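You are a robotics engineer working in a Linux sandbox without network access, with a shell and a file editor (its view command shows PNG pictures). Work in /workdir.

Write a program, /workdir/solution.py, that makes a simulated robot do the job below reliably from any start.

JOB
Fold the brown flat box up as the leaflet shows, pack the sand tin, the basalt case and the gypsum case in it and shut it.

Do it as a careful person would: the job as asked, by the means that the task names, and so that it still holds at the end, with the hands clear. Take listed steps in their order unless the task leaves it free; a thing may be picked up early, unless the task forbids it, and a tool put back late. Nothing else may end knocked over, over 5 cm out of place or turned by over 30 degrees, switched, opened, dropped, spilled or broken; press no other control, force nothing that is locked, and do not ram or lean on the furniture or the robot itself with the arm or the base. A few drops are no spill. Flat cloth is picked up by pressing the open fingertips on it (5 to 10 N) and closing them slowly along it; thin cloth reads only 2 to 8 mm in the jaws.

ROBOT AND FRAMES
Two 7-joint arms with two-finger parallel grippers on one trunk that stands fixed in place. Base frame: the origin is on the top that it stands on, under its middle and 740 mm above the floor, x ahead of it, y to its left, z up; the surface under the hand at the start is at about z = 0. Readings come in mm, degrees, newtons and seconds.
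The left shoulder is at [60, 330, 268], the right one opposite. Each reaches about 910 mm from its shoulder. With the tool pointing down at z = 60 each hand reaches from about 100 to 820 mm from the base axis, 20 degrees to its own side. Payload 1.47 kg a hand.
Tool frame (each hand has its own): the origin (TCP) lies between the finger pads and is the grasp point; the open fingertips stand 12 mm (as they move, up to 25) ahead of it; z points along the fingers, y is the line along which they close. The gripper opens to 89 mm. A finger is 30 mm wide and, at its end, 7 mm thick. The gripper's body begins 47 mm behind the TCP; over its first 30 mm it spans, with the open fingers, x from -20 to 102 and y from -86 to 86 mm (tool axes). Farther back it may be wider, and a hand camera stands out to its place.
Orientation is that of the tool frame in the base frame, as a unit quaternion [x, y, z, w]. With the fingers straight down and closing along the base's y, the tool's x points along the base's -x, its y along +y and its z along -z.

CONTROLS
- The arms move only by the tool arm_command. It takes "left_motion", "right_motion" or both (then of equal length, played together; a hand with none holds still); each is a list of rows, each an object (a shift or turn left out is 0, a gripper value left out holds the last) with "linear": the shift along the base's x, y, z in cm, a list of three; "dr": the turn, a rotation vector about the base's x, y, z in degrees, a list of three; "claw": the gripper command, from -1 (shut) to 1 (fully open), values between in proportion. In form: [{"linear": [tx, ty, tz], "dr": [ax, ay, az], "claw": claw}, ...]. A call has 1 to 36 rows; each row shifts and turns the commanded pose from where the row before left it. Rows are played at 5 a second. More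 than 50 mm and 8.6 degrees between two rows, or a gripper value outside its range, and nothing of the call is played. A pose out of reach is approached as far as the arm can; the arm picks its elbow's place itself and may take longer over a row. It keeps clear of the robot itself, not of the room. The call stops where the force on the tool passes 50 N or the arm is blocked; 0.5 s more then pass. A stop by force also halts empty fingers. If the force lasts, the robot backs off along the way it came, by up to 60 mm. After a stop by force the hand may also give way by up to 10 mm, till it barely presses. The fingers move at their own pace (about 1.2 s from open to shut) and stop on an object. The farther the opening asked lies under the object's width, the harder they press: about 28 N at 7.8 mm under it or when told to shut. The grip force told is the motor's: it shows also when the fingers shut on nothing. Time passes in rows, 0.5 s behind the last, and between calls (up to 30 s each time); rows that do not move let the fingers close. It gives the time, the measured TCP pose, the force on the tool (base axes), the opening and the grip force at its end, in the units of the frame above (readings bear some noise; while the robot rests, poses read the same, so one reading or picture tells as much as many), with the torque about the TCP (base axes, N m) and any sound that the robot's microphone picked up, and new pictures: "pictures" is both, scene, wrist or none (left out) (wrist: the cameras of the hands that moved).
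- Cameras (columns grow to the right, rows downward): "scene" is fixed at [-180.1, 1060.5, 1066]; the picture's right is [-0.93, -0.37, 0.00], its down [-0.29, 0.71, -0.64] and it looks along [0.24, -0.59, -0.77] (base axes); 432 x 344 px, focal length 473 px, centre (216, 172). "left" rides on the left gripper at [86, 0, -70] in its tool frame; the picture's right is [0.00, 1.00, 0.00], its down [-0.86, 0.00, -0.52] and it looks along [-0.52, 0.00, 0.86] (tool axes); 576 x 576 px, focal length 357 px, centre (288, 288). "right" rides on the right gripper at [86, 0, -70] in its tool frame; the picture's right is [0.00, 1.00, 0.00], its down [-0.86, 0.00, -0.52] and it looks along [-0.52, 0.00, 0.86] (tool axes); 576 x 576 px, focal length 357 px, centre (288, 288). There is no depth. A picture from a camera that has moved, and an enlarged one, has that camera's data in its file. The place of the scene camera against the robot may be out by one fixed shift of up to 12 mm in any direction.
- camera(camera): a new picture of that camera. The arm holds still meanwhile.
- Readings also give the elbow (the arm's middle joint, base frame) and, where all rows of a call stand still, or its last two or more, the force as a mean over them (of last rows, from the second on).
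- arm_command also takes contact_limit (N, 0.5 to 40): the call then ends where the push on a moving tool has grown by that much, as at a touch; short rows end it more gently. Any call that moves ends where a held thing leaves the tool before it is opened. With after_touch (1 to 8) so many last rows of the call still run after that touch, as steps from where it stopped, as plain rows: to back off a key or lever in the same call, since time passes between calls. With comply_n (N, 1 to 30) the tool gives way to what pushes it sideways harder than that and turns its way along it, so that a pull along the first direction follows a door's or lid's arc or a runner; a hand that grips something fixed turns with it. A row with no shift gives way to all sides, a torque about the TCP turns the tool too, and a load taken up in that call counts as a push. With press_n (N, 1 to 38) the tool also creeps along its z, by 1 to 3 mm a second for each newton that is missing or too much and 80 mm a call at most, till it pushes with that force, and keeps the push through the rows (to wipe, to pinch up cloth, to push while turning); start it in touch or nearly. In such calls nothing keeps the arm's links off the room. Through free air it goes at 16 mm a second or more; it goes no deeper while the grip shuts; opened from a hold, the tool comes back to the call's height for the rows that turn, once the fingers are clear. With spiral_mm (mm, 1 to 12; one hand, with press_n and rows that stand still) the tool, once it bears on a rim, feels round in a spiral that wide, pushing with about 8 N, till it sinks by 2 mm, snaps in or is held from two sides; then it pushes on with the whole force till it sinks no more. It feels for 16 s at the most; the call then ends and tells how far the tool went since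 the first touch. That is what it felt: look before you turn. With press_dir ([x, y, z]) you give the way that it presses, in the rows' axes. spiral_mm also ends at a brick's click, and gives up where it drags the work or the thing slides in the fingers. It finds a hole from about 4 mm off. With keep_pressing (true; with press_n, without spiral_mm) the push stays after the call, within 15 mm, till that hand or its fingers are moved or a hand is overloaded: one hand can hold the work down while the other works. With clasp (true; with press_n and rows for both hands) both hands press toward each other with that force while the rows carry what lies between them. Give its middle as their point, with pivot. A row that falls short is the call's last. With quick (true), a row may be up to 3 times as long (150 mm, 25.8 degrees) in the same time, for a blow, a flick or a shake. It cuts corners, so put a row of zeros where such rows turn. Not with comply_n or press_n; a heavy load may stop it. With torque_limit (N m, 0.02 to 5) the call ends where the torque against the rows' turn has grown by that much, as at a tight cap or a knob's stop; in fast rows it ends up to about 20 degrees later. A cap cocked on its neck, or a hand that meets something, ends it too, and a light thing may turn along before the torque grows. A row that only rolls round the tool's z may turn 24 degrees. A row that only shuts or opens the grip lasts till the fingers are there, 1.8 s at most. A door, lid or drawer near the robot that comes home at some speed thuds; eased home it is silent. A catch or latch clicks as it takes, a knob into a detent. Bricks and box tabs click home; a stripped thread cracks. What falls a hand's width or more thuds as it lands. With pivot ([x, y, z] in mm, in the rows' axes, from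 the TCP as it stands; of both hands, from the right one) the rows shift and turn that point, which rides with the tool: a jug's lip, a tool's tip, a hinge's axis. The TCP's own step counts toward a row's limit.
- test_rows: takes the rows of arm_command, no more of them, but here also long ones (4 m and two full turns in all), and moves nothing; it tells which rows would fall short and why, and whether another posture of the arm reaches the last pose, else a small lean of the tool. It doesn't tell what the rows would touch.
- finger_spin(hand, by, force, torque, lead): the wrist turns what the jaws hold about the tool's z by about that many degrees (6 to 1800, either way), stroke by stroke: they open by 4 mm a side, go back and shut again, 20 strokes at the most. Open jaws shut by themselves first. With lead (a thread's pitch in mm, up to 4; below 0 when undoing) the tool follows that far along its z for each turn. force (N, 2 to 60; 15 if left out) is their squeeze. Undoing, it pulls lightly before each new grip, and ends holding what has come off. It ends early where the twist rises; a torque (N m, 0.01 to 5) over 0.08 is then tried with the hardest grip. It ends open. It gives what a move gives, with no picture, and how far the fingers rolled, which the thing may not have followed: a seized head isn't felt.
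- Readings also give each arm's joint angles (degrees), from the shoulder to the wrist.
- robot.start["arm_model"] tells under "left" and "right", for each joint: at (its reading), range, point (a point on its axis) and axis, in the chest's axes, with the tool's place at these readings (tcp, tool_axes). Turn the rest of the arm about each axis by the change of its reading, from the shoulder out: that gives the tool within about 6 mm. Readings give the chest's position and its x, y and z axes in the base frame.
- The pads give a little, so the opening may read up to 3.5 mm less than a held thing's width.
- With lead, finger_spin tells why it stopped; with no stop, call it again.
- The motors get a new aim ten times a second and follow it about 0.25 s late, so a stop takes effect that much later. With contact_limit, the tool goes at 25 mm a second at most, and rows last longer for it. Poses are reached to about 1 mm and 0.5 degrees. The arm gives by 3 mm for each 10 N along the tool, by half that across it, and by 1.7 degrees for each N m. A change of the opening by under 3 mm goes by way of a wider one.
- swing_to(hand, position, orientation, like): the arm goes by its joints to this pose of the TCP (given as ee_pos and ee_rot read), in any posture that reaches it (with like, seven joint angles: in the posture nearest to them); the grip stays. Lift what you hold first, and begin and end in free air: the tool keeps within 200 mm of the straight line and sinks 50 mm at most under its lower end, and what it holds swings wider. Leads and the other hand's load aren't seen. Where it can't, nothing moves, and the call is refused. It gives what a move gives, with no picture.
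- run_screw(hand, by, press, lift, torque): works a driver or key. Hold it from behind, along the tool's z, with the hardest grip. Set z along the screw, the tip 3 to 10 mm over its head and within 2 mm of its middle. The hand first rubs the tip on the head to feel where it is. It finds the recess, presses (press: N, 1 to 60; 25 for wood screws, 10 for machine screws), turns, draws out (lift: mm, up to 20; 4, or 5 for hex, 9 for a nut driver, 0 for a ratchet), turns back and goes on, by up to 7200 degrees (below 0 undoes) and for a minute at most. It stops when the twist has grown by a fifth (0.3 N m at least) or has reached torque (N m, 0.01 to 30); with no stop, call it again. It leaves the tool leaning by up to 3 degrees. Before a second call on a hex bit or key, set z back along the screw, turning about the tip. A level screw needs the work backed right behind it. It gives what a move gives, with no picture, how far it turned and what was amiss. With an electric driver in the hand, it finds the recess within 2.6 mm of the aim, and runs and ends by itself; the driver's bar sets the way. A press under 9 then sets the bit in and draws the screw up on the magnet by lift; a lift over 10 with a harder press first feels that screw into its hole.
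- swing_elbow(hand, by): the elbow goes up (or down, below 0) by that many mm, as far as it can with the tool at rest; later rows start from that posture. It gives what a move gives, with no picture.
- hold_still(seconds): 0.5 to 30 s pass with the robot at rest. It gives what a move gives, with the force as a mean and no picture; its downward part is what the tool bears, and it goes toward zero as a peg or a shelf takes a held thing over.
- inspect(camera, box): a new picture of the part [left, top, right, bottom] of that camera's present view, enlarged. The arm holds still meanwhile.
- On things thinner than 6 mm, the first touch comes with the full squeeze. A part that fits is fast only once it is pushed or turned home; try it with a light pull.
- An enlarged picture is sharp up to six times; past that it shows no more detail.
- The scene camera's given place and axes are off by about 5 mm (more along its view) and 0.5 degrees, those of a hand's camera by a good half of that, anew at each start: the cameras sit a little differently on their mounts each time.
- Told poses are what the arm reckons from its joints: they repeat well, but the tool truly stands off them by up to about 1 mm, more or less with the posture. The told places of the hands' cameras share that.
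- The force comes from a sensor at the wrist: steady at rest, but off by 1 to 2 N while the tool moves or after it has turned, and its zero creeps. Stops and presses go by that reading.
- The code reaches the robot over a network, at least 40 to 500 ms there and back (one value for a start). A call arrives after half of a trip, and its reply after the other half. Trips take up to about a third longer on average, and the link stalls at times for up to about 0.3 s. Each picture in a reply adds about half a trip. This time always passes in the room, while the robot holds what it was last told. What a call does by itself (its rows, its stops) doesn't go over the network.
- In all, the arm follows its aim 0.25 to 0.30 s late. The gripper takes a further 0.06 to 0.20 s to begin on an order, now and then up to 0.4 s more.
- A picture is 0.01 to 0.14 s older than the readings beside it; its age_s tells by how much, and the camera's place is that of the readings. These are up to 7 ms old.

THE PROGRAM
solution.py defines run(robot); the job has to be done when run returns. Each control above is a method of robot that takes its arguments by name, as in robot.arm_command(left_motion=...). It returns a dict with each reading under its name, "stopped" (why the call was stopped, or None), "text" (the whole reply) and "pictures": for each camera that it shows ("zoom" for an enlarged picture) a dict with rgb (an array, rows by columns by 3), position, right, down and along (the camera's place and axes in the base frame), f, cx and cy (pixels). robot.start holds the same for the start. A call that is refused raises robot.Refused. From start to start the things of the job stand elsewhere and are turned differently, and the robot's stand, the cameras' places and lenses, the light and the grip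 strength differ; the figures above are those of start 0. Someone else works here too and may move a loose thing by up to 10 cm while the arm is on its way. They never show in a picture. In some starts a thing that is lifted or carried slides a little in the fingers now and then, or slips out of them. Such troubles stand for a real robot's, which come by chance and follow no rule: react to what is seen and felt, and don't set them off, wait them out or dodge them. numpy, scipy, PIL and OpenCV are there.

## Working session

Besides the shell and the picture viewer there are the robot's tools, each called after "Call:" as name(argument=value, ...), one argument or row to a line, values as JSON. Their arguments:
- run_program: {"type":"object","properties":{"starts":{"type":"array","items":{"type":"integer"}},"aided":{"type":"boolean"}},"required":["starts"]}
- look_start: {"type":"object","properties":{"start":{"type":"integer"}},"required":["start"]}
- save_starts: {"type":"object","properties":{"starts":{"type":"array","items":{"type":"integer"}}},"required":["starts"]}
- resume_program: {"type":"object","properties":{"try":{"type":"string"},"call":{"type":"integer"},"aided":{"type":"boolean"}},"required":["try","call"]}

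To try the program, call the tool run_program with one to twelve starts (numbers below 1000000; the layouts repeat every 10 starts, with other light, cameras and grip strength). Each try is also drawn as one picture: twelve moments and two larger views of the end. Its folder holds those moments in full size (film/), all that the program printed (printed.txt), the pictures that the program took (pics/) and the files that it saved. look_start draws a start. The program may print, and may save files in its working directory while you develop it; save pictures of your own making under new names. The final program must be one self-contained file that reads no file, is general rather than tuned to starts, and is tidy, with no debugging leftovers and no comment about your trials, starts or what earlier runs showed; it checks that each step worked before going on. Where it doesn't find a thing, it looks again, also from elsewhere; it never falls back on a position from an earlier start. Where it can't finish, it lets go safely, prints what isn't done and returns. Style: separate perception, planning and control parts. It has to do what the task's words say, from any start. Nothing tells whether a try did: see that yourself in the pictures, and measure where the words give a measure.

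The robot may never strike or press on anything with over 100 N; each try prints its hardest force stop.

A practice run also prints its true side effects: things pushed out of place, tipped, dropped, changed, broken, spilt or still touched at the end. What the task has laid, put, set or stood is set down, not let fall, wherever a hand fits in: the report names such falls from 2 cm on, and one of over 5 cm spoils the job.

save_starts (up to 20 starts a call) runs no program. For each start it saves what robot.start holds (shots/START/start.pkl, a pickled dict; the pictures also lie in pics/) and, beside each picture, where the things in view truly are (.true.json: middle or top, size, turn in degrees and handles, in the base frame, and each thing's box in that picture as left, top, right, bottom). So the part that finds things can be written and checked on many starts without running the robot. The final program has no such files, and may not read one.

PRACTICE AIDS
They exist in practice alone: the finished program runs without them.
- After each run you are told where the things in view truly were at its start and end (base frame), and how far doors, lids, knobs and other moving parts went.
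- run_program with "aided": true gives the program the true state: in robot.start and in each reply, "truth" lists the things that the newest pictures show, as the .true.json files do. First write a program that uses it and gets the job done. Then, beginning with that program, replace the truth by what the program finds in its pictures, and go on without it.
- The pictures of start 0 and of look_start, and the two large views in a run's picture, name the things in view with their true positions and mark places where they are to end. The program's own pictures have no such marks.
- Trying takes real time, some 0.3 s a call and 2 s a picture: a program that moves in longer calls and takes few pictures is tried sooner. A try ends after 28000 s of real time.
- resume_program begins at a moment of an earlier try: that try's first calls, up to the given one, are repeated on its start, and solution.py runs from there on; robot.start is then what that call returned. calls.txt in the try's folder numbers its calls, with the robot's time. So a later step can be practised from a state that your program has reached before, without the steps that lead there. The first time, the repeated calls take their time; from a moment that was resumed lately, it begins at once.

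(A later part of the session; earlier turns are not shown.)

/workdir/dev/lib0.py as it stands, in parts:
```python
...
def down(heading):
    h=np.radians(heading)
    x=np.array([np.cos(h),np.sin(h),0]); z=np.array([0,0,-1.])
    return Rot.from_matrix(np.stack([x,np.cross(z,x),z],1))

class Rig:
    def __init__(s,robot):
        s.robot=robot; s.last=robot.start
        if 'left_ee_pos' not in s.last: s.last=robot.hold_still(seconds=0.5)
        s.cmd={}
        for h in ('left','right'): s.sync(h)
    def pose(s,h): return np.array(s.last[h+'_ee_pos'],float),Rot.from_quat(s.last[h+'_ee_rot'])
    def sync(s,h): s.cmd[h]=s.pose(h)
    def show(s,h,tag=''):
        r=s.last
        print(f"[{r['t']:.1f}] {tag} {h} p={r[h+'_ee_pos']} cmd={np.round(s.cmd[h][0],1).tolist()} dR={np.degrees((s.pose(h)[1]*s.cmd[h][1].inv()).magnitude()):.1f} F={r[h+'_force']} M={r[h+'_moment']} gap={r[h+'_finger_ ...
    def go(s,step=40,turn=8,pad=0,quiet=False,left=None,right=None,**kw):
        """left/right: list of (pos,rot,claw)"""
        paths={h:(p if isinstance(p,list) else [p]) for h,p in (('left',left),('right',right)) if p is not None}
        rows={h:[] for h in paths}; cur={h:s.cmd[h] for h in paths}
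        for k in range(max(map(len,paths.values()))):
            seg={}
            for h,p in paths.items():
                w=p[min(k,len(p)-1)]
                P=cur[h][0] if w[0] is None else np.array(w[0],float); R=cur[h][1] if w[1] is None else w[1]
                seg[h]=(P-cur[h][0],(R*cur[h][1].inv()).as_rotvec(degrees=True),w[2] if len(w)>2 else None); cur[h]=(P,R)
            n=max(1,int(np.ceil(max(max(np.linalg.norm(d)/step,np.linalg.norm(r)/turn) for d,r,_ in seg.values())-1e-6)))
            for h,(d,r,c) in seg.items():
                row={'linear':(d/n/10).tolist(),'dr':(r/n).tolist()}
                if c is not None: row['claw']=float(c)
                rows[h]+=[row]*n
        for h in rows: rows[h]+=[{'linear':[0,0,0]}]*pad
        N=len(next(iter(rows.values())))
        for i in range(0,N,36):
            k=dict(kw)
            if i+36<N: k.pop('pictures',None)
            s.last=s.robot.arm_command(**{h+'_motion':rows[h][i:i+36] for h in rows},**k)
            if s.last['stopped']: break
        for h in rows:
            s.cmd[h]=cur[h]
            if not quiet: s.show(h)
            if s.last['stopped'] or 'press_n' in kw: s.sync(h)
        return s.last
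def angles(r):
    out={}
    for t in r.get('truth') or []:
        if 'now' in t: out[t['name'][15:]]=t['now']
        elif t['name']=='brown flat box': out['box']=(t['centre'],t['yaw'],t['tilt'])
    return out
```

View /workdir/pics/m.png

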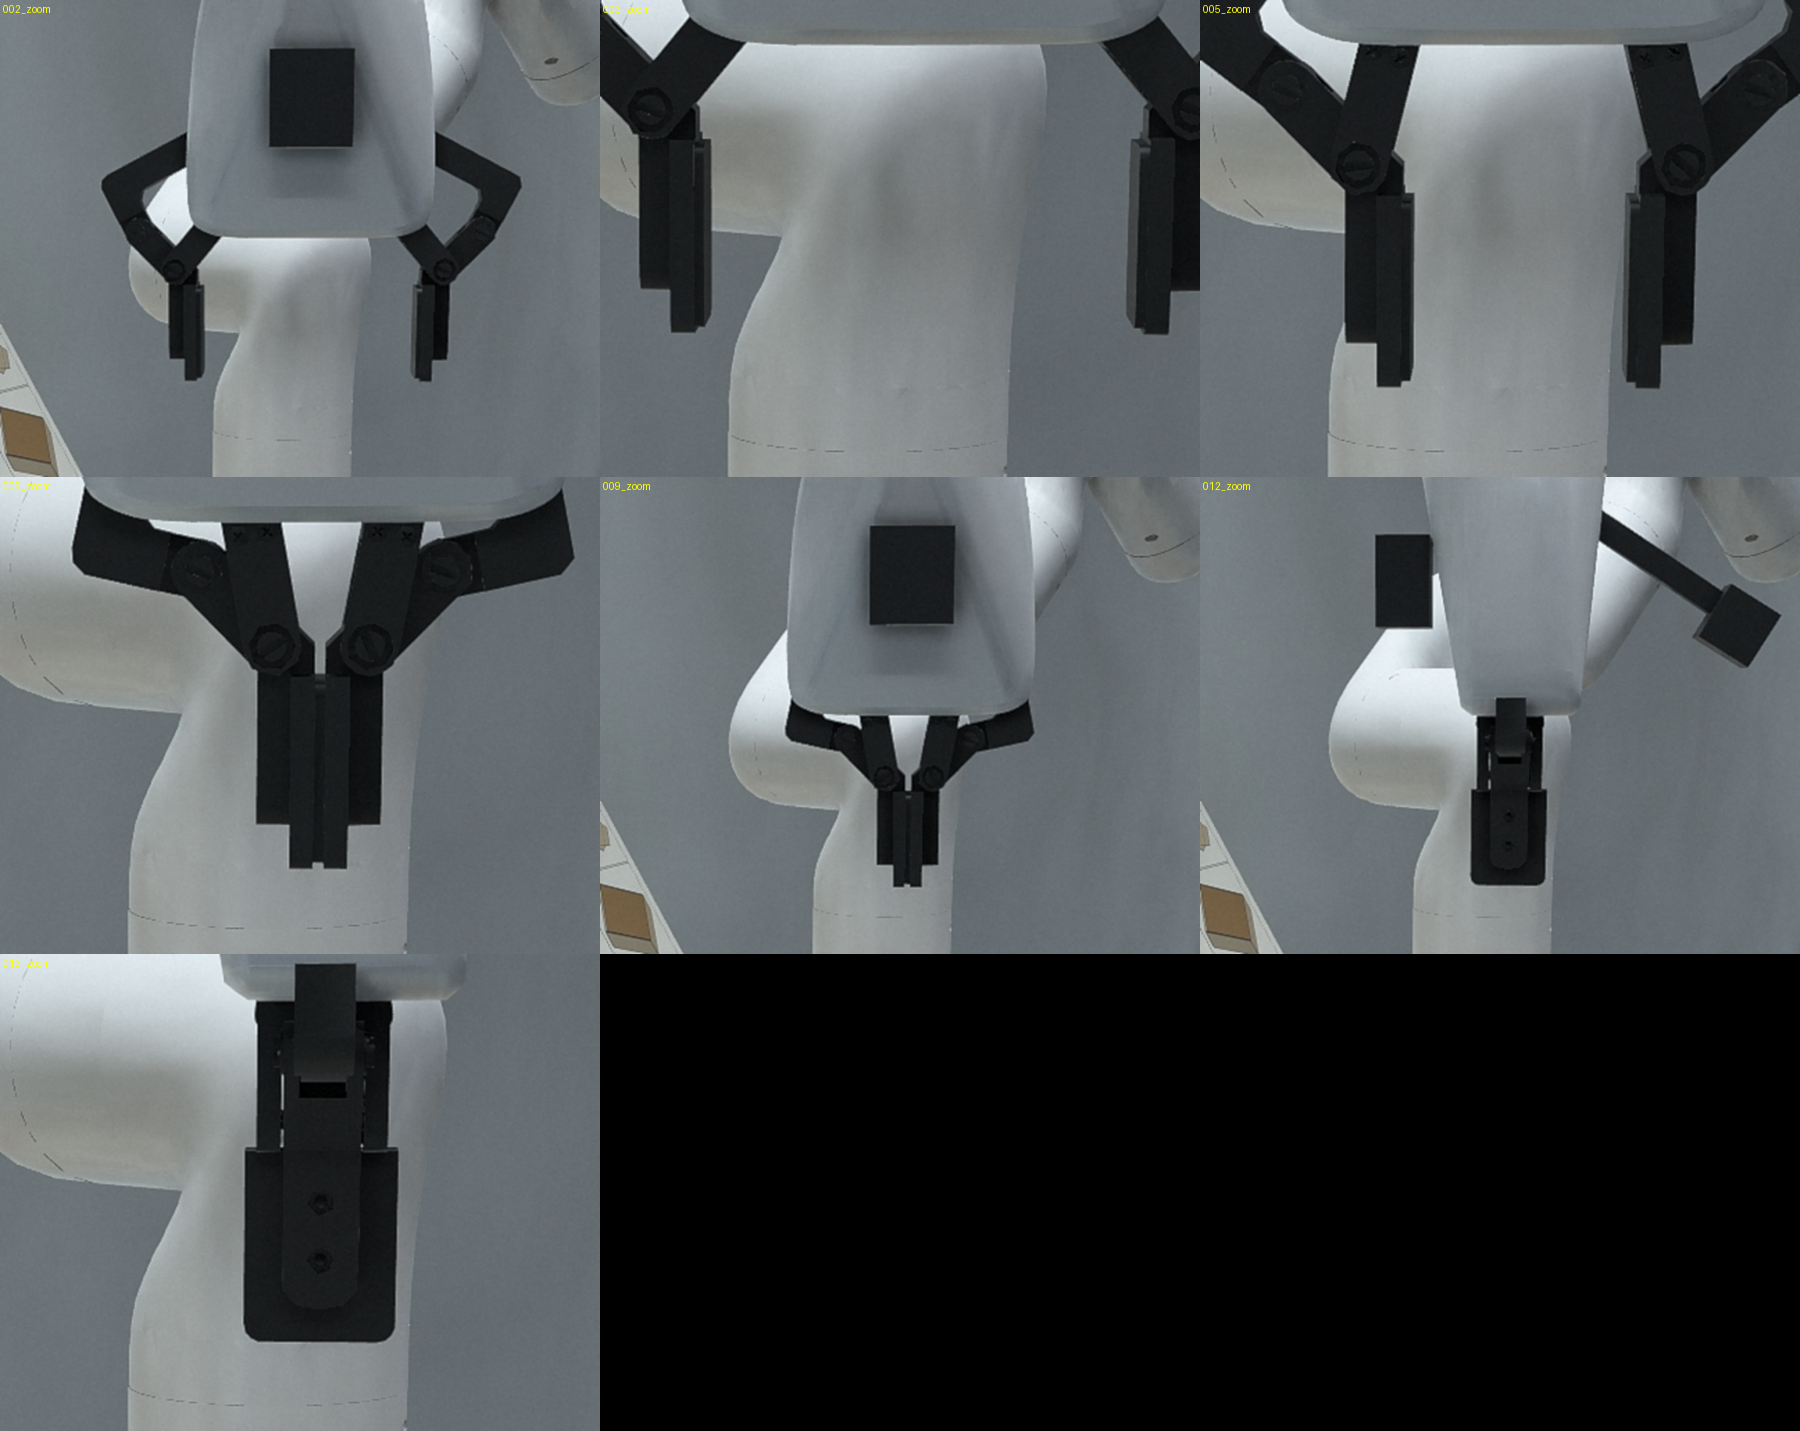

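```bash
cd /workdir && cat > dev/e2.py <<'E'
def run(robot):
    g=Rig(robot)
    b=[t for t in robot.start['truth'] if t['name']=='brown flat box'][0]
    c=np.array(b['centre'],float)
    h='right' if c[1]>0 else 'left'
    P=c+[40,-40*np.sign(c[1]),0]
    hd=180
    g.go(**{h:([P[0]+100,P[1]-100*np.sign(c[1]),280],down(hd),1)})
    r=g.go(**{h:([P[0],P[1],200],down(90*np.sign(c[1])),1)},pictures='both'); print(r['text'])
    g.go(**{h:([P[0],P[1],22],None)})
    r=g.go(**{h:([P[0],P[1],5],None)},step=2,contact_limit=3)
    p=g.cmd[h][0].copy()
    for dz in (1,2,3,4):
        g.go(**{h:(p-[0,0,dz],None)},pad=2)
    p=p-[0,0,4]
    for k in range(1,4):
        r=g.go(**{h:(p+[8*k,0,0],None)},step=4,pad=2)
    r=g.go(**{h:(p+[24,0,100],None)},pictures='both')
    print(angles(r))
E
cat dev/lib0.py dev/e2.py > solution.py
```

```text
(no output)
```

Call:
run_program(
  starts=[1],
  aided=true,
)

```text
start 1: the program ran to its end; ended at 19 s after 12 calls; force stops 0; side effects: none; picture: runs/004_start1/film.png
truly, at the start (base frame, mm): brown flat box middle [97.0, 167.0, 2.0], turned 4.0 degrees; sand tin middle [22.0, -116.0, 10.0], turned -17.0 degrees; brown flat box inside top [97.0, 169.0, 3.0], turned 4.0 degrees; basalt case middle [232.0, -152.0, 10.0], turned 60.0 degrees; gypsum case middle [121.0, -150.0, 10.0], turned 87.0 degrees; brown flat box right back ear middle [204.0, 295.0, 2.0], turned to 0.0 degrees (shut 90.0, open 0.0); brown flat box right side middle [213.0, 176.0, 2.0], turned to 0.0 degrees (shut 90.0, open 0.0); brown flat box right lid wing middle [185.0, 414.0, 2.0], turned to 0.0 degrees (shut 90.0, open 0.0); brown flat box right front ear middle [221.0, 53.0, 2.0], turned to -0.0 degrees (shut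 90.0, open 0.0); brown flat box back wall middle [88.0, 288.0, 2.0], turned to -0.0 degrees (shut 90.0, open 0.0); brown flat box inner wall middle [110.0, -7.0, 2.0], turned to 0.0 degrees (shut 90.0, open 0.0); brown flat box lid middle [80.0, 403.0, 2.0], turned to 0.0 degrees (shut 90.0, open 0.0); brown flat box wall top middle [108.0, 19.0, 2.0], turned to -0.0 degrees (shut 90.0, open 0.0)
truly, at the end (base frame, mm): brown flat box middle [112.0, 169.0, 2.0], turned 5.0 degrees; sand tin middle [22.0, -116.0, 10.0], turned -17.0 degrees; brown flat box inside top [111.0, 170.0, 3.0], turned 5.0 degrees; basalt case middle [232.0, -152.0, 10.0], turned 60.0 degrees; gypsum case middle [121.0, -150.0, 10.0], turned 87.0 degrees; brown flat box right side middle [227.0, 179.0, 2.0], turned to 0.0 degrees (shut 90.0, open 0.0); brown flat box front wall middle [122.0, 48.0, 2.0], turned to 0.0 degrees (shut 90.0, open 0.0); brown flat box right front ear middle [237.0, 57.0, 2.0], turned to 0.0 degrees (shut 90.0, open 0.0); brown flat box wall top middle [124.0, 21.0, 2.0], turned to -0.0 degrees (shut 90.0, open 0.0); brown flat box inner wall middle [127.0, -6.0, 2.0], turned to -0.0 degrees (shut 90.0, open 0.0); brown flat box left side middle [-4.0, 159.0, 2.0], turned to 0.0 degrees (shut 90.0, open 0.0); brown flat box back wall middle [101.0, 289.0, 2.0], turned to -0.0 degrees (shut 90.0, open 0.0); brown flat box left front ear middle [7.0, 37.0, 2.0], turned to 0.0 degrees (shut 90.0, open 0.0); brown flat box right back ear middle [216.0, 299.0, 2.0], turned to 0.0 degrees (shut 90.0, open 0.0); brown flat box left back ear middle [-14.0, 278.0, 2.0], turned to 0.0 degrees (shut 90.0, open 0.0); brown flat box lid middle [91.0, 404.0, 2.0], turned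 to 0.0 degrees (shut 90.0, open 0.0)
truly, parts that move: brown flat box right back ear turns from 90 (shut) to 0 (open) degrees: 0 at the start, 0 to 0 on the way, 0 at the end; brown flat box right side turns from 90 (shut) to 0 (open) degrees: 0 at the start, 0 to 0 on the way, 0 at the end; brown flat box right lid wing turns from 90 (shut) to 0 (open) degrees: 0 at the start, 0 to 0 on the way, 0 at the end; brown flat box right front ear turns from 90 (shut) to 0 (open) degrees: -0 at the start, -0 to -0 on the way, 0 at the end; brown flat box back wall turns from 90 (shut) to 0 (open) degrees: -0 at the start, -0 to -0 on the way, -0 at the end; brown flat box inner wall turns from 90 (shut) to 0 (open) degrees: 0 at the start, 0 to 0 on the way, -0 at the end; brown flat box lid turns from 90 (shut) to 0 (open) degrees: 0 at the start, 0 to 0 on the way, 0 at the end; brown flat box wall top turns from 90 (shut) to 0 (open) degrees: -0 at the start, -0 to -0 on the way, -0 at the end
17.8, 404.0, 545.9]
right_ee_pos: [137.3, 127.4, 200.0]
right_ee_rot: [0.707, 0.707, -0.001, 0.002]
right_force: [-0.2, -0.3, -0.6]
right_moment: [0.05, -0.11, 0.04]
right_finger_gap: 88.8
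right_grasp_force: 0.1
right_joint angles: [56.3, 0.9, 24.3, 120.8, -0.6, 58.7, -9.1]
right_elbow: [70.9, -274.9, 560.1]
right joints allow a turn about the tool's z of: [180.0, -160.0]
chest position: [-0.2, -0.0, 268.0]
chest axes: [[1.0, 0.0, 0.0], [0.0, 1.0, 0.0], [0.0, 0.0, 1.0]]
[6.7]  right p=[137.7, 126.4, 22.2] cmd=[137.0, 127.0, 22.0] dR=0.3 F=[-0.4, -0.2, 0.0] M=[0.05, -0.14, 0.03] gap=88.8 q=[59, 21, 21, 130, -15, 32, 1] stop=None
[8.4]  right p=[137.3, 127.2, 15.4] cmd=[137.0, 127.0, 5.0] dR=0.3 F=[-0.3, -0.3, 0.4] M=[0.02, -0.05, 0.0] gap=88.8 q=[61, 22, 19, 130, -14, 30, 0] stop=stopped in row 6 (right hand): the force on the tool changed by as much as was asked; the commanded pose now lies on the row's line, as far along as the tool got
[9.7]  right p=[137.3, 127.5, 15.2] cmd=[137.3, 127.2, 14.4] dR=0.2 F=[-0.1, -0.3, 2.1] M=[0.03, 0.03, 0.03] gap=88.8 q=[61, 22, 19, 130, -14, 30, 0] stop=None
[10.9]  right p=[137.2, 127.4, 15.1] cmd=[137.3, 127.2, 13.4] dR=0.2 F=[0.4, 0.8, 3.8] M=[0.04, 0.04, 0.01] gap=89.2 q=[61, 22, 19, 130, -14, 30, 0] stop=None
[12.1]  right p=[137.2, 127.4, 15.0] cmd=[137.3, 127.2, 12.4] dR=0.2 F=[-0.9, -1.0, 6.8] M=[-0.01, 0.06, -0.02] gap=89.2 q=[61, 22, 19, 130, -14, 30, 0] stop=None
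[13.4]  right p=[137.2, 127.4, 15.0] cmd=[137.3, 127.2, 11.4] dR=0.2 F=[-1.1, -2.2, 9.3] M=[-0.02, 0.08, -0.01] gap=89.2 q=[61, 22, 19, 130, -14, 30, 0] stop=None
[14.8]  right p=[143.4, 128.1, 14.7] cmd=[145.3, 127.2, 11.4] dR=0.5 F=[-3.6, -1.0, 9.4] M=[-0.01, 0.2, 0.01] gap=89.2 q=[60, 22, 19, 129, -14, 30, -1] stop=None
[16.3]  right p=[151.6, 128.1, 14.7] cmd=[153.3, 127.2, 11.4] dR=0.4 F=[-3.1, -0.4, 9.1] M=[0.01, 0.21, 0.02] gap=89.2 q=[59, 23, 19, 129, -14, 30, -2] stop=None
[17.7]  right p=[159.8, 128.4, 14.5] cmd=[161.3, 127.2, 11.4] dR=0.5 F=[-4.1, -0.5, 9.1] M=[0.02, 0.16, 0.03] gap=89.2 q=[58, 23, 18, 128, -14, 30, -3] stop=None
[19.1]  right p=[161.0, 126.4, 111.5] cmd=[161.3, 127.2, 111.4] dR=0.2 F=[0.1, -0.2, -0.1] M=[0.05, 0.0, 0.0] gap=88.8 q=[55, 10, 23, 127, -6, 44, -8] stop=None
{'box': ([112.0, 169.0, 2.0], 5.0, 0), 'right side': 0.0, 'front wall': 0.0, 'right front ear': 0.0, 'wall top': -0.0, 'inner wall': -0.0, 'left side': 0.0, 'back wall': -0.0, 'left front ear': 0.0, 'right back ear': 0.0, 'left back ear': 0.0, 'lid': 0.0}
```

```bash
cd /workdir && cat >> dev/lib0.py <<'E'
def ext(gap): return float(np.interp(gap,[0,11,22,33,44,56,67,78,89],[24.4,25.1,25.2,24.8,23.7,21.8,19.3,16,12]))
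def claw(gap): return gap/44.5-1
class Frame:
    def __init__(s,c,yaw): s.c=np.array([c[0],c[1],0.]); s.yaw=yaw; s.R=Rot.from_euler('z',yaw,degrees=True)
    def p(s,*a): return s.c+s.R.apply(np.array(a,float).ravel())
    def inv(s,P): return s.R.inv().apply(np.array(P)-s.c)
    def tip(s,pt,R,gap,side=0,dx=0):
        """pose that puts the inner tip edge of the finger on tool side (+1/-1 y; 0 = middle) at pt"""
        Rw=s.R*R
        return (s.p(pt)-Rw.apply([dx,side*gap/2,ext(gap)]),Rw,claw(gap))
def lean(R,toward,deg):
    """lean the hand's top toward the horizontal direction"""
    t=np.array([toward[0],toward[1],0.]); t/=np.linalg.norm(t)
    return Rot.from_rotvec(np.cross([0,0,1],t)*deg,degrees=True)*R
PIV={'left side':(-91.5,0),'right side':(91.5,0),'front wall':(0,-96.4),'back wall':(0,96.4)}
def truth_frame(r):
    T={t['name']:t for t in r['truth']}
    b=T['brown flat box']
    ys=[b['yaw']]; 
    for n,off in (('left side',90),('right side',-90),('front wall',180),('back wall',0)):
        t=T.get('brown flat box '+n)
        if t:
            a=np.degrees(np.arctan2(t['axis'][1],t['axis'][0]))-off
            ys.append(b['yaw']+(a-b['yaw']+180)%360-180)
    return Frame(b['centre'],np.mean(ys))
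def look(g,tag=''):
    r=g.robot.camera(camera='scene'); print('LOOK',tag,angles(r)); return r
def zoom(g,P,half,tag=''):
    pic=g.scene
    d=np.array(P)-pic['position']; z=d@pic['along']
    u=pic['cx']+pic['f']*(d@pic['right'])/z; v=pic['cy']+pic['f']*(d@pic['down'])/z; h=half*pic['f']/z
    r=g.robot.inspect(camera='scene',box=[max(0,int(u-h*1.25)),max(0,int(v-h)),min(432,int(u+h*1.25)),min(344,int(v+h))])
    print('ZOOM',tag,angles(r)); return r
E
cat > dev/e3.py <<'E'
def run(robot):
    g=Rig(robot); g.scene=robot.start['pictures']['scene']
    B=truth_frame(robot.start)
    g.go(left=([330,560,340],down(135)))
    r=g.go(right=([300,20,250],down(90),1),pictures='both')
    r=g.go(right=B.tip([0,60,100],down(-90),89))
    r=g.go(right=B.tip([0,60,8],down(-90),89))
    r=g.go(right=B.tip([0,60,-1],down(-90),89),step=3,pad=1)
    B2=Frame([270,20],180)
    r=g.go(right=B2.tip([0,60,-1],down(-90),89),step=12,pad=1)
    r=g.go(right=B2.tip([0,60,60],down(-90),89))
    r=g.go(right=B2.tip([0,130,240],down(-90),89),pictures='both')
    print(angles(r))
    r=g.go(left=([330,250,300],down(180)))
    r=g.go(left=([270,150,250],down(-90)),right=([270,-250,250],None),pictures='both')
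    print(r['truth'])
E
cat dev/lib0.py dev/e3.py > solution.py
```

```text
(no output)
```

Call:
save_starts(
  starts=[20,30,40,50,60,70,80,90,100,110,21,31,41,51,23,33,43,53,28,38],
)

```text
shots/20: start.pkl, pics/000_scene.true.json, pics/000_right.true.json, pics/000_left.true.json
shots/30: start.pkl, pics/000_scene.true.json, pics/000_right.true.json, pics/000_left.true.json
shots/40: start.pkl, pics/000_scene.true.json, pics/000_right.true.json, pics/000_left.true.json
shots/50: start.pkl, pics/000_scene.true.json, pics/000_right.true.json, pics/000_left.true.json
shots/60: start.pkl, pics/000_scene.true.json, pics/000_right.true.json, pics/000_left.true.json
shots/70: start.pkl, pics/000_scene.true.json, pics/000_right.true.json, pics/000_left.true.json
shots/80: start.pkl, pics/000_scene.true.json, pics/000_right.true.json, pics/000_left.true.json
shots/90: start.pkl, pics/000_scene.true.json, pics/000_right.true.json, pics/000_left.true.json
shots/100: start.pkl, pics/000_scene.true.json, pics/000_right.true.json, pics/000_left.true.json
shots/110: start.pkl, pics/000_scene.true.json, pics/000_right.true.json, pics/000_left.true.json
shots/21: start.pkl, pics/000_scene.true.json, pics/000_right.true.json, pics/000_left.true.json
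shots/31: start.pkl, pics/000_scene.true.json, pics/000_right.true.json, pics/000_left.true.json
shots/41: start.pkl, pics/000_scene.true.json, pics/000_right.true.json, pics/000_left.true.json
shots/51: start.pkl, pics/000_scene.true.json, pics/000_right.true.json, pics/000_left.true.json
shots/23: start.pkl, pics/000_scene.true.json, pics/000_right.true.json, pics/000_left.true.json
shots/33: start.pkl, pics/000_scene.true.json, pics/000_right.true.json, pics/000_left.true.json
shots/43: start.pkl, pics/000_scene.true.json, pics/000_right.true.json, pics/000_left.true.json
shots/53: start.pkl, pics/000_scene.true.json, pics/000_right.true.json, pics/000_left.true.json
shots/28: start.pkl, pics/000_scene.true.json, pics/000_right.true.json, pics/000_left.true.json
shots/38: start.pkl, pics/000_scene.true.json, pics/000_right.true.json, pics/000_left.true.json
```

```bash
cd /workdir && python3 -c "
from PIL import Image, ImageDraw
S=[20, 30, 40, 50, 60, 70, 80, 90, 100, 110, 21, 31, 41, 51, 23, 33, 43, 53, 28, 38]
W=Image.new('RGB',(360*5,287*4))
for k,i in enumerate(S):
    im=Image.open(f'shots/{i}/pics/000_scene.png').resize((360,287)); ImageDraw.Draw(im).text((3,3),str(i),fill=(255,0,0),font_size=24)
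    W.paste(im,(360*(k%5),287*(k//5)))
W.save('pics/scenes.png')
"
```

```text
(no output)
```

View /workdir/pics/scenes.png

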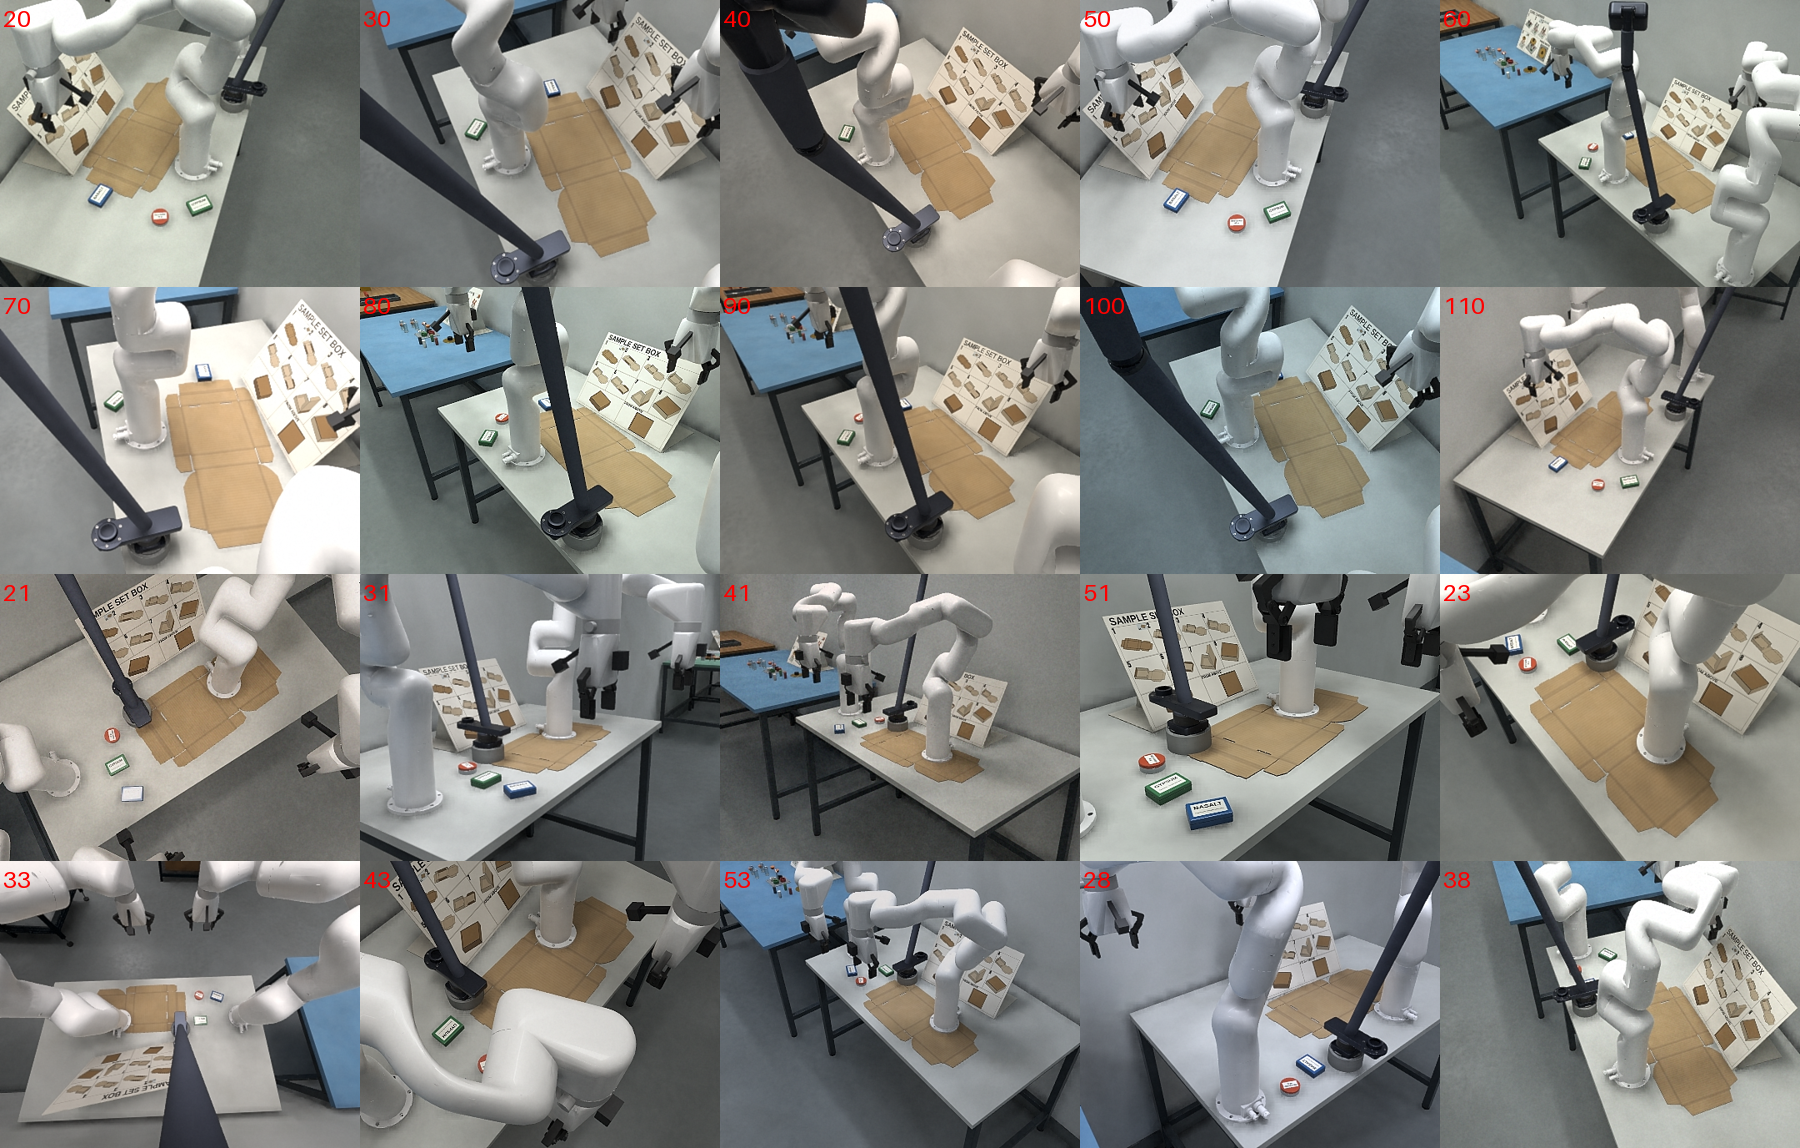

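```bash
cd /workdir && cat > dev/e3.py <<'E'
def run(robot):
    g=Rig(robot); g.scene=robot.start['pictures']['scene']
    B=truth_frame(robot.start)
    g.go(left=([380,330,300],down(-90)),right=([300,-20,250],down(90),1))
    r=g.go(right=B.tip([30,0,100],down(90),89))
    r=g.go(right=B.tip([30,0,8],down(90),89))
    r=g.go(right=B.tip([30,0,-3],down(90),89),step=3,pad=1)
    B2=Frame([215,100],0)
    r=g.go(right=B2.tip([30,0,-3],down(90),89),step=12,pad=1)
    r=g.go(right=B2.tip([30,0,60],down(90),89))
    r=g.go(right=B2.tip([0,-100,300],down(90),89),left=B2.tip([60,300,300],down(-90),89),pictures='both')
    print(r['truth'])
    B=truth_frame(r); print(B.c,B.yaw)
    # holder: left, lifter: right
    g.go(left=B.tip([0,80,100],down(-90),0),right=B.tip([140,-60,100],down(90),89,1))
    g.go(left=B.tip([0,80,8],down(-90),0))
    g.go(left=B.tip([0,80,-5],down(-90),0),step=3)
    R=lean(down(90),(1,0),8)
    g.go(right=B.tip([150,-60,8],R,89,1))
    zoom(g,B.p(90,-60,30),100)
E
cat dev/lib0.py dev/e3.py > solution.py
```

```text
(no output)
```

Call:
run_program(
  starts=[51],
  aided=true,
)

```text
start 51: the program ran to its end; ended at 22 s after 12 calls; force stops 0; side effects: none; picture: runs/006_start51/film.png
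truly, at the start (base frame, mm): brown flat box middle [97.0, 167.0, 2.0], turned 4.0 degrees; sand tin middle [22.0, -116.0, 10.0], turned -17.0 degrees; brown flat box inside top [97.0, 169.0, 3.0], turned 4.0 degrees; basalt case middle [232.0, -152.0, 10.0], turned 60.0 degrees; gypsum case middle [121.0, -150.0, 10.0], turned 87.0 degrees; brown flat box right side middle [213.0, 176.0, 2.0], turned to 0.0 degrees (shut 90.0, open 0.0); brown flat box right back ear middle [204.0, 295.0, 2.0], turned to 0.0 degrees (shut 90.0, open 0.0); brown flat box right front ear middle [221.0, 53.0, 2.0], turned to -0.0 degrees (shut 90.0, open 0.0); brown flat box right lid wing middle [185.0, 414.0, 2.0], turned to 0.0 degrees (shut 90.0, open 0.0); brown flat box back wall middle [88.0, 288.0, 2.0], turned to -0.0 degrees (shut 90.0, open 0.0); brown flat box inner wall middle [110.0, -7.0, 2.0], turned to 0.0 degrees (shut 90.0, open 0.0); brown flat box front wall middle [106.0, 47.0, 2.0], turned to -0.0 degrees (shut 90.0, open 0.0); brown flat box wall top middle [108.0, 19.0, 2.0], turned to -0.0 degrees (shut 90.0, open 0.0)
truly, at the end (base frame, mm): brown flat box middle [101.0, 165.0, 2.0], turned 4.0 degrees; sand tin middle [22.0, -116.0, 10.0], turned -17.0 degrees; brown flat box inside top [101.0, 167.0, 3.0], turned 4.0 degrees; basalt case middle [232.0, -152.0, 10.0], turned 60.0 degrees; gypsum case middle [121.0, -150.0, 10.0], turned 87.0 degrees; brown flat box right front ear middle [225.0, 52.0, 2.0], turned to 0.0 degrees (shut 90.0, open 0.0); brown flat box right back ear middle [207.0, 294.0, 2.0], turned to 0.0 degrees (shut 90.0, open 0.0); brown flat box right lid wing middle [188.0, 412.0, 2.0], turned to 0.0 degrees (shut 90.0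, open 0.0); brown flat box front wall middle [110.0, 45.0, 2.0], turned to 0.0 degrees (shut 90.0, open 0.0); brown flat box wall top middle [112.0, 17.0, 2.0], turned to -0.0 degrees (shut 90.0, open 0.0); brown flat box right side middle [216.0, 174.0, 2.0], turned to 0.0 degrees (shut 90.0, open 0.0); brown flat box inner wall middle [114.0, -9.0, 2.0], turned to -0.0 degrees (shut 90.0, open 0.0); brown flat box back wall middle [91.0, 285.0, 2.0], turned to 0.0 degrees (shut 90.0, open 0.0); brown flat box lid middle [82.0, 401.0, 2.0], turned to -0.0 degrees (shut 90.0, open 0.0); brown flat box lid flap middle [74.0, 511.0, 2.0], turned to 0.0 degrees (shut 90.0, open 0.0); brown flat box left front ear middle [-5.0, 34.0, 2.0], turned to 0.0 degrees (shut 90.0, open 0.0)
truly, parts that move: brown flat box right side turns from 90 (shut) to 0 (open) degrees: 0 at the start, 0 to 0 on the way, 0 at the end; brown flat box right back ear turns from 90 (shut) to 0 (open) degrees: 0 at the start, 0 to 0 on the way, 0 at the end; brown flat box right front ear turns from 90 (shut) to 0 (open) degrees: -0 at the start, -0 to -0 on the way, 0 at the end; brown flat box right lid wing turns from 90 (shut) to 0 (open) degrees: 0 at the start, 0 to 0 on the way, 0 at the end; brown flat box back wall turns from 90 (shut) to 0 (open) degrees: -0 at the start, -0 to -0 on the way, 0 at the end; brown flat box inner wall turns from 90 (shut) to 0 (open) degrees: 0 at the start, 0 to 0 on the way, -0 at the end; brown flat box front wall turns from 90 (shut) to 0 (open) degrees: -0 at the start, -0 to -0 on the way, 0 at the end; brown flat box wall top turns from 90 (shut) to 0 (open) degrees: -0 at the start, -0 to -0 on the way, -0 at the end
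.0, 'shut_open': [90.0, 0.0]}, {'name': 'brown flat box right back ear', 'centre': [207.0, 294.0, 2.0], 'handles': [[201.0, 314.0, 2.0]], 'moves': 'turns', 'axis': [1.0, 0.08, 0.0], 'pivot': [209.0, 267.0, 2.0], 'now': 0.0, 'shut_open': [90.0, 0.0]}, {'name': 'brown flat box front wall', 'centre': [110.0, 45.0, 2.0], 'moves': 'turns', 'axis': [-1.0, -0.08, 0.0], 'pivot': [108.0, 69.0, 2.0], 'now': 0.0, 'shut_open': [90.0, 0.0]}, {'name': 'brown flat box right side', 'centre': [216.0, 174.0, 2.0], 'moves': 'turns', 'axis': [0.08, -1.0, 0.0], 'pivot': [192.0, 172.0, 2.0], 'now': 0.0, 'shut_open': [90.0, 0.0]}, {'name': 'brown flat box lid', 'centre': [82.0, 401.0, 2.0], 'moves': 'turns', 'axis': [1.0, 0.08, 0.0], 'pivot': [90.0, 309.0, 2.0], 'now': -0.0, 'shut_open': [90.0, 0.0]}, {'name': 'brown flat box back wall', 'centre': [91.0, 285.0, 2.0], 'moves': 'turns', 'axis': [1.0, 0.08, 0.0], 'pivot': [93.0, 261.0, 2.0], 'now': 0.0, 'shut_open': [90.0, 0.0]}, {'name': 'brown flat box lid flap', 'centre': [74.0, 511.0, 2.0], 'handles': [[73.0, 524.0, 2.0]], 'moves': 'turns', 'axis': [1.0, 0.08, 0.0], 'pivot': [75.0, 492.0, 2.0], 'now': 0.0, 'shut_open': [90.0, 0.0]}, {'name': 'brown flat box left front ear', 'centre': [-5.0, 34.0, 2.0], 'handles': [[7.0, 12.0, 2.0]], 'moves': 'turns', 'axis': [-1.0, -0.08, 0.0], 'pivot': [-8.0, 63.0, 2.0], 'now': 0.0, 'shut_open': [90.0, 0.0]}]
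[101. 165.   0.] 4.43044094492565
[17.1]  left p=[206.6, 341.5, 240.7] cmd=[94.8, 244.8, 124.4] dR=2.7 F=[-0.6, 0.3, 0.6] M=[-0.02, -0.1, 0.03] gap=0.0 q=[7, -75, -7, 162, -6, 93, -83] stop=None
[17.1]  right p=[207.9, 56.3, 218.2] cmd=[200.8, 112.6, 112.0] dR=2.0 F=[0.9, 0.6, -0.6] M=[-0.12, 0.16, -0.07] gap=88.7 q=[47, -11, 21, 129, 4, 61, -27] stop=None
[18.4]  left p=[207.2, 341.5, 148.5] cmd=[94.8, 244.8, 32.4] dR=2.7 F=[-0.6, -0.2, 0.7] M=[0.02, -0.09, 0.04] gap=0.0 q=[4, -80, -9, 178, -9, 82, -84] stop=None
[20.2]  left p=[207.4, 341.3, 135.9] cmd=[94.8, 244.8, 19.4] dR=2.6 F=[-0.6, 0.2, 0.5] M=[-0.01, -0.1, 0.03] gap=0.0 q=[4, -80, -10, 180, -10, 80, -84] stop=None
[21.5]  right p=[220.0, 57.0, 132.5] cmd=[212.9, 113.5, 26.1] dR=1.9 F=[0.5, 0.6, -0.4] M=[-0.14, 0.09, -0.05] gap=88.7 q=[45, 1, 19, 132, 8, 51, -33] stop=None
ZOOM  {'box': ([101.0, 165.0, 2.0], 4.0, 0), 'right front ear': 0.0, 'right back ear': 0.0, 'right lid wing': 0.0, 'front wall': 0.0, 'wall top': -0.0, 'right side': 0.0, 'inner wall': -0.0, 'back wall': 0.0, 'lid': -0.0, 'lid flap': 0.0, 'left front ear': 0.0}
```

```bash
cd /workdir && grep -E "^\[[0-9]" runs/006_start51/printed.txt | cut -c1-260
```

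```text
[3.1]  left p=[380.1, 330.4, 300.3] cmd=[380.0, 330.0, 300.0] dR=0.3 F=[-0.5, 0.5, 0.6] M=[-0.07, -0.07, 0.04] gap=88.7 q=[14, -32, -11, 134, -6, 78, -84] stop=None
[3.1]  right p=[300.2, -19.1, 249.6] cmd=[300.0, -20.0, 250.0] dR=0.2 F=[0.2, 0.5, -0.8] M=[-0.12, 0.04, -0.06] gap=88.7 q=[44, -16, 7, 129, 2, 66, -39] stop=None
[5.5]  right p=[126.5, 169.7, 111.4] cmd=[126.9, 169.1, 112.0] dR=0.1 F=[0.3, 0.7, -0.4] M=[-0.15, 0.08, -0.06] gap=88.7 q=[60, 16, 24, 118, -9, 47, -5] stop=None
[6.8]  right p=[127.3, 169.8, 19.4] cmd=[126.9, 169.1, 20.0] dR=0.1 F=[-0.1, 0.5, -0.6] M=[-0.12, 0.01, -0.06] gap=88.7 q=[64, 27, 19, 120, -15, 35, -1] stop=None
[8.6]  right p=[127.6, 169.5, 15.2] cmd=[126.9, 169.1, 9.0] dR=0.0 F=[0.1, 0.3, 0.7] M=[-0.19, 0.04, -0.08] gap=88.7 q=[64, 28, 18, 120, -15, 34, -1] stop=None
[11.9]  right p=[245.1, 99.8, 15.4] cmd=[245.0, 100.0, 9.0] dR=0.2 F=[0.4, 0.6, -0.4] M=[-0.15, 0.07, -0.07] gap=88.7 q=[50, 22, 16, 129, -12, 30, -15] stop=None
[13.1]  right p=[244.9, 99.0, 78.5] cmd=[245.0, 100.0, 72.0] dR=0.2 F=[0.4, 0.3, -0.9] M=[-0.1, 0.09, -0.06] gap=88.7 q=[47, 13, 20, 128, -7, 39, -18] stop=None
[15.2]  left p=[275.0, 399.9, 311.4] cmd=[275.0, 400.0, 312.0] dR=0.3 F=[-0.6, 0.2, 0.4] M=[-0.03, -0.1, 0.03] gap=88.7 q=[8, -54, -15, 143, -12, 90, -92] stop=None
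[15.2]  right p=[214.4, -0.9, 318.4] cmd=[215.0, 0.0, 312.0] dR=0.4 F=[0.3, 0.6, -0.7] M=[-0.14, 0.06, -0.07] gap=88.7 q=[46, -24, 15, 124, 6, 78, -31] stop=None
[101. 165.   0.] 4.43044094492565
[17.1]  left p=[206.6, 341.5, 240.7] cmd=[94.8, 244.8, 124.4] dR=2.7 F=[-0.6, 0.3, 0.6] M=[-0.02, -0.1, 0.03] gap=0.0 q=[7, -75, -7, 162, -6, 93, -83] stop=None
[17.1]  right p=[207.9, 56.3, 218.2] cmd=[200.8, 112.6, 112.0] dR=2.0 F=[0.9, 0.6, -0.6] M=[-0.12, 0.16, -0.07] gap=88.7 q=[47, -11, 21, 129, 4, 61, -27] stop=None
[18.4]  left p=[207.2, 341.5, 148.5] cmd=[94.8, 244.8, 32.4] dR=2.7 F=[-0.6, -0.2, 0.7] M=[0.02, -0.09, 0.04] gap=0.0 q=[4, -80, -9, 178, -9, 82, -84] stop=None
[20.2]  left p=[207.4, 341.3, 135.9] cmd=[94.8, 244.8, 19.4] dR=2.6 F=[-0.6, 0.2, 0.5] M=[-0.01, -0.1, 0.03] gap=0.0 q=[4, -80, -10, 180, -10, 80, -84] stop=None
[21.5]  right p=[220.0, 57.0, 132.5] cmd=[212.9, 113.5, 26.1] dR=1.9 F=[0.5, 0.6, -0.4] M=[-0.14, 0.09, -0.05] gap=88.7 q=[45, 1, 19, 132, 8, 51, -33] stop=None
```

View /workdir/runs/006_start51/film.png

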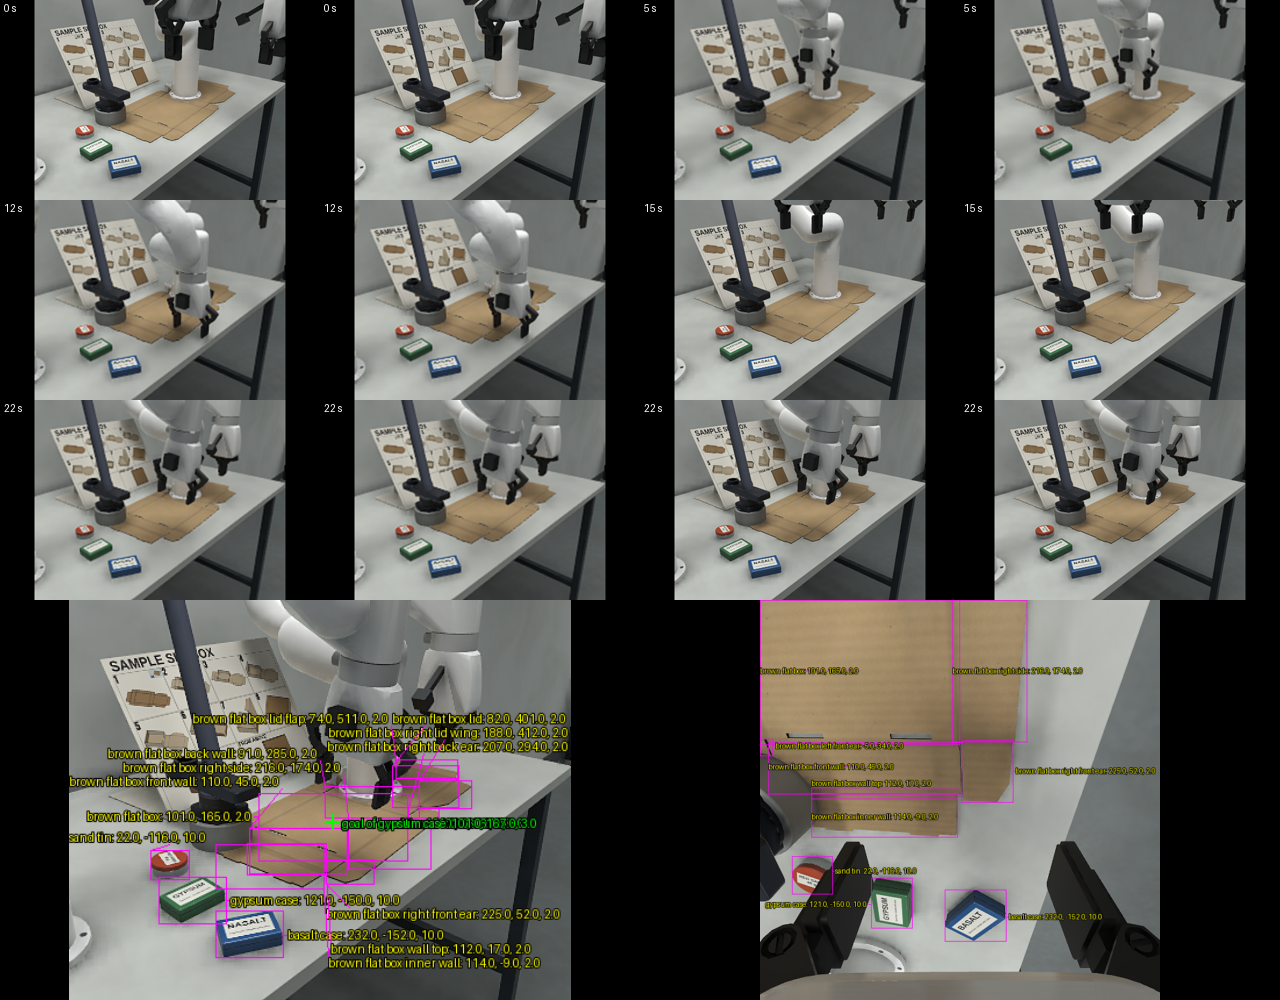

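```bash
cd /workdir && python3 - <<'E'
s=open('dev/lib0.py').read()
s=s.replace("""            if s.last['stopped']: break
""","""            s.notes=notes(s.last)
            if s.notes: print('   NOTE',s.notes)
            if s.last['stopped']: break
""")
s=s.replace("class Rig:","""def notes(r):
    return [l for l in r['text'].split('\\n') if not l.startswith(('t:','left_','right_','chest ','left joints allow','right joints allow'))]
class Rig:""")
s=s.replace(" stop={r['stopped']}","")
open('dev/lib0.py','w').write(s)
E
cat > dev/e3.py <<'E'
def run(robot):
    g=Rig(robot); g.scene=robot.start['pictures']['scene']
    B=truth_frame(robot.start)
    g.go(left=([380,330,300],down(-90)),right=([300,-20,250],down(90),1))
    r=g.go(right=B.tip([30,0,100],down(90),89))
    r=g.go(right=B.tip([30,0,8],down(90),89))
    r=g.go(right=B.tip([30,0,-3],down(90),89),step=3,pad=1)
    g.sync('right')
    r=g.go(right=B.tip([30,0,-3],down(90),89),step=1,pad=1)
    g.sync('right')
    r=g.go(right=(None,None),press_n=15,pad=3)
    B2=Frame([215,100],0)
    r=g.go(right=B2.tip([30,0,3],down(90),89),step=12,pad=1,press_n=15)
    r=g.go(right=B2.tip([30,0,60],down(90),89))
    look(g)
    g.go(left=([95,245,124],down(-90)))
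E
cat dev/lib0.py dev/e3.py > solution.py
```

```text
(no output)
```

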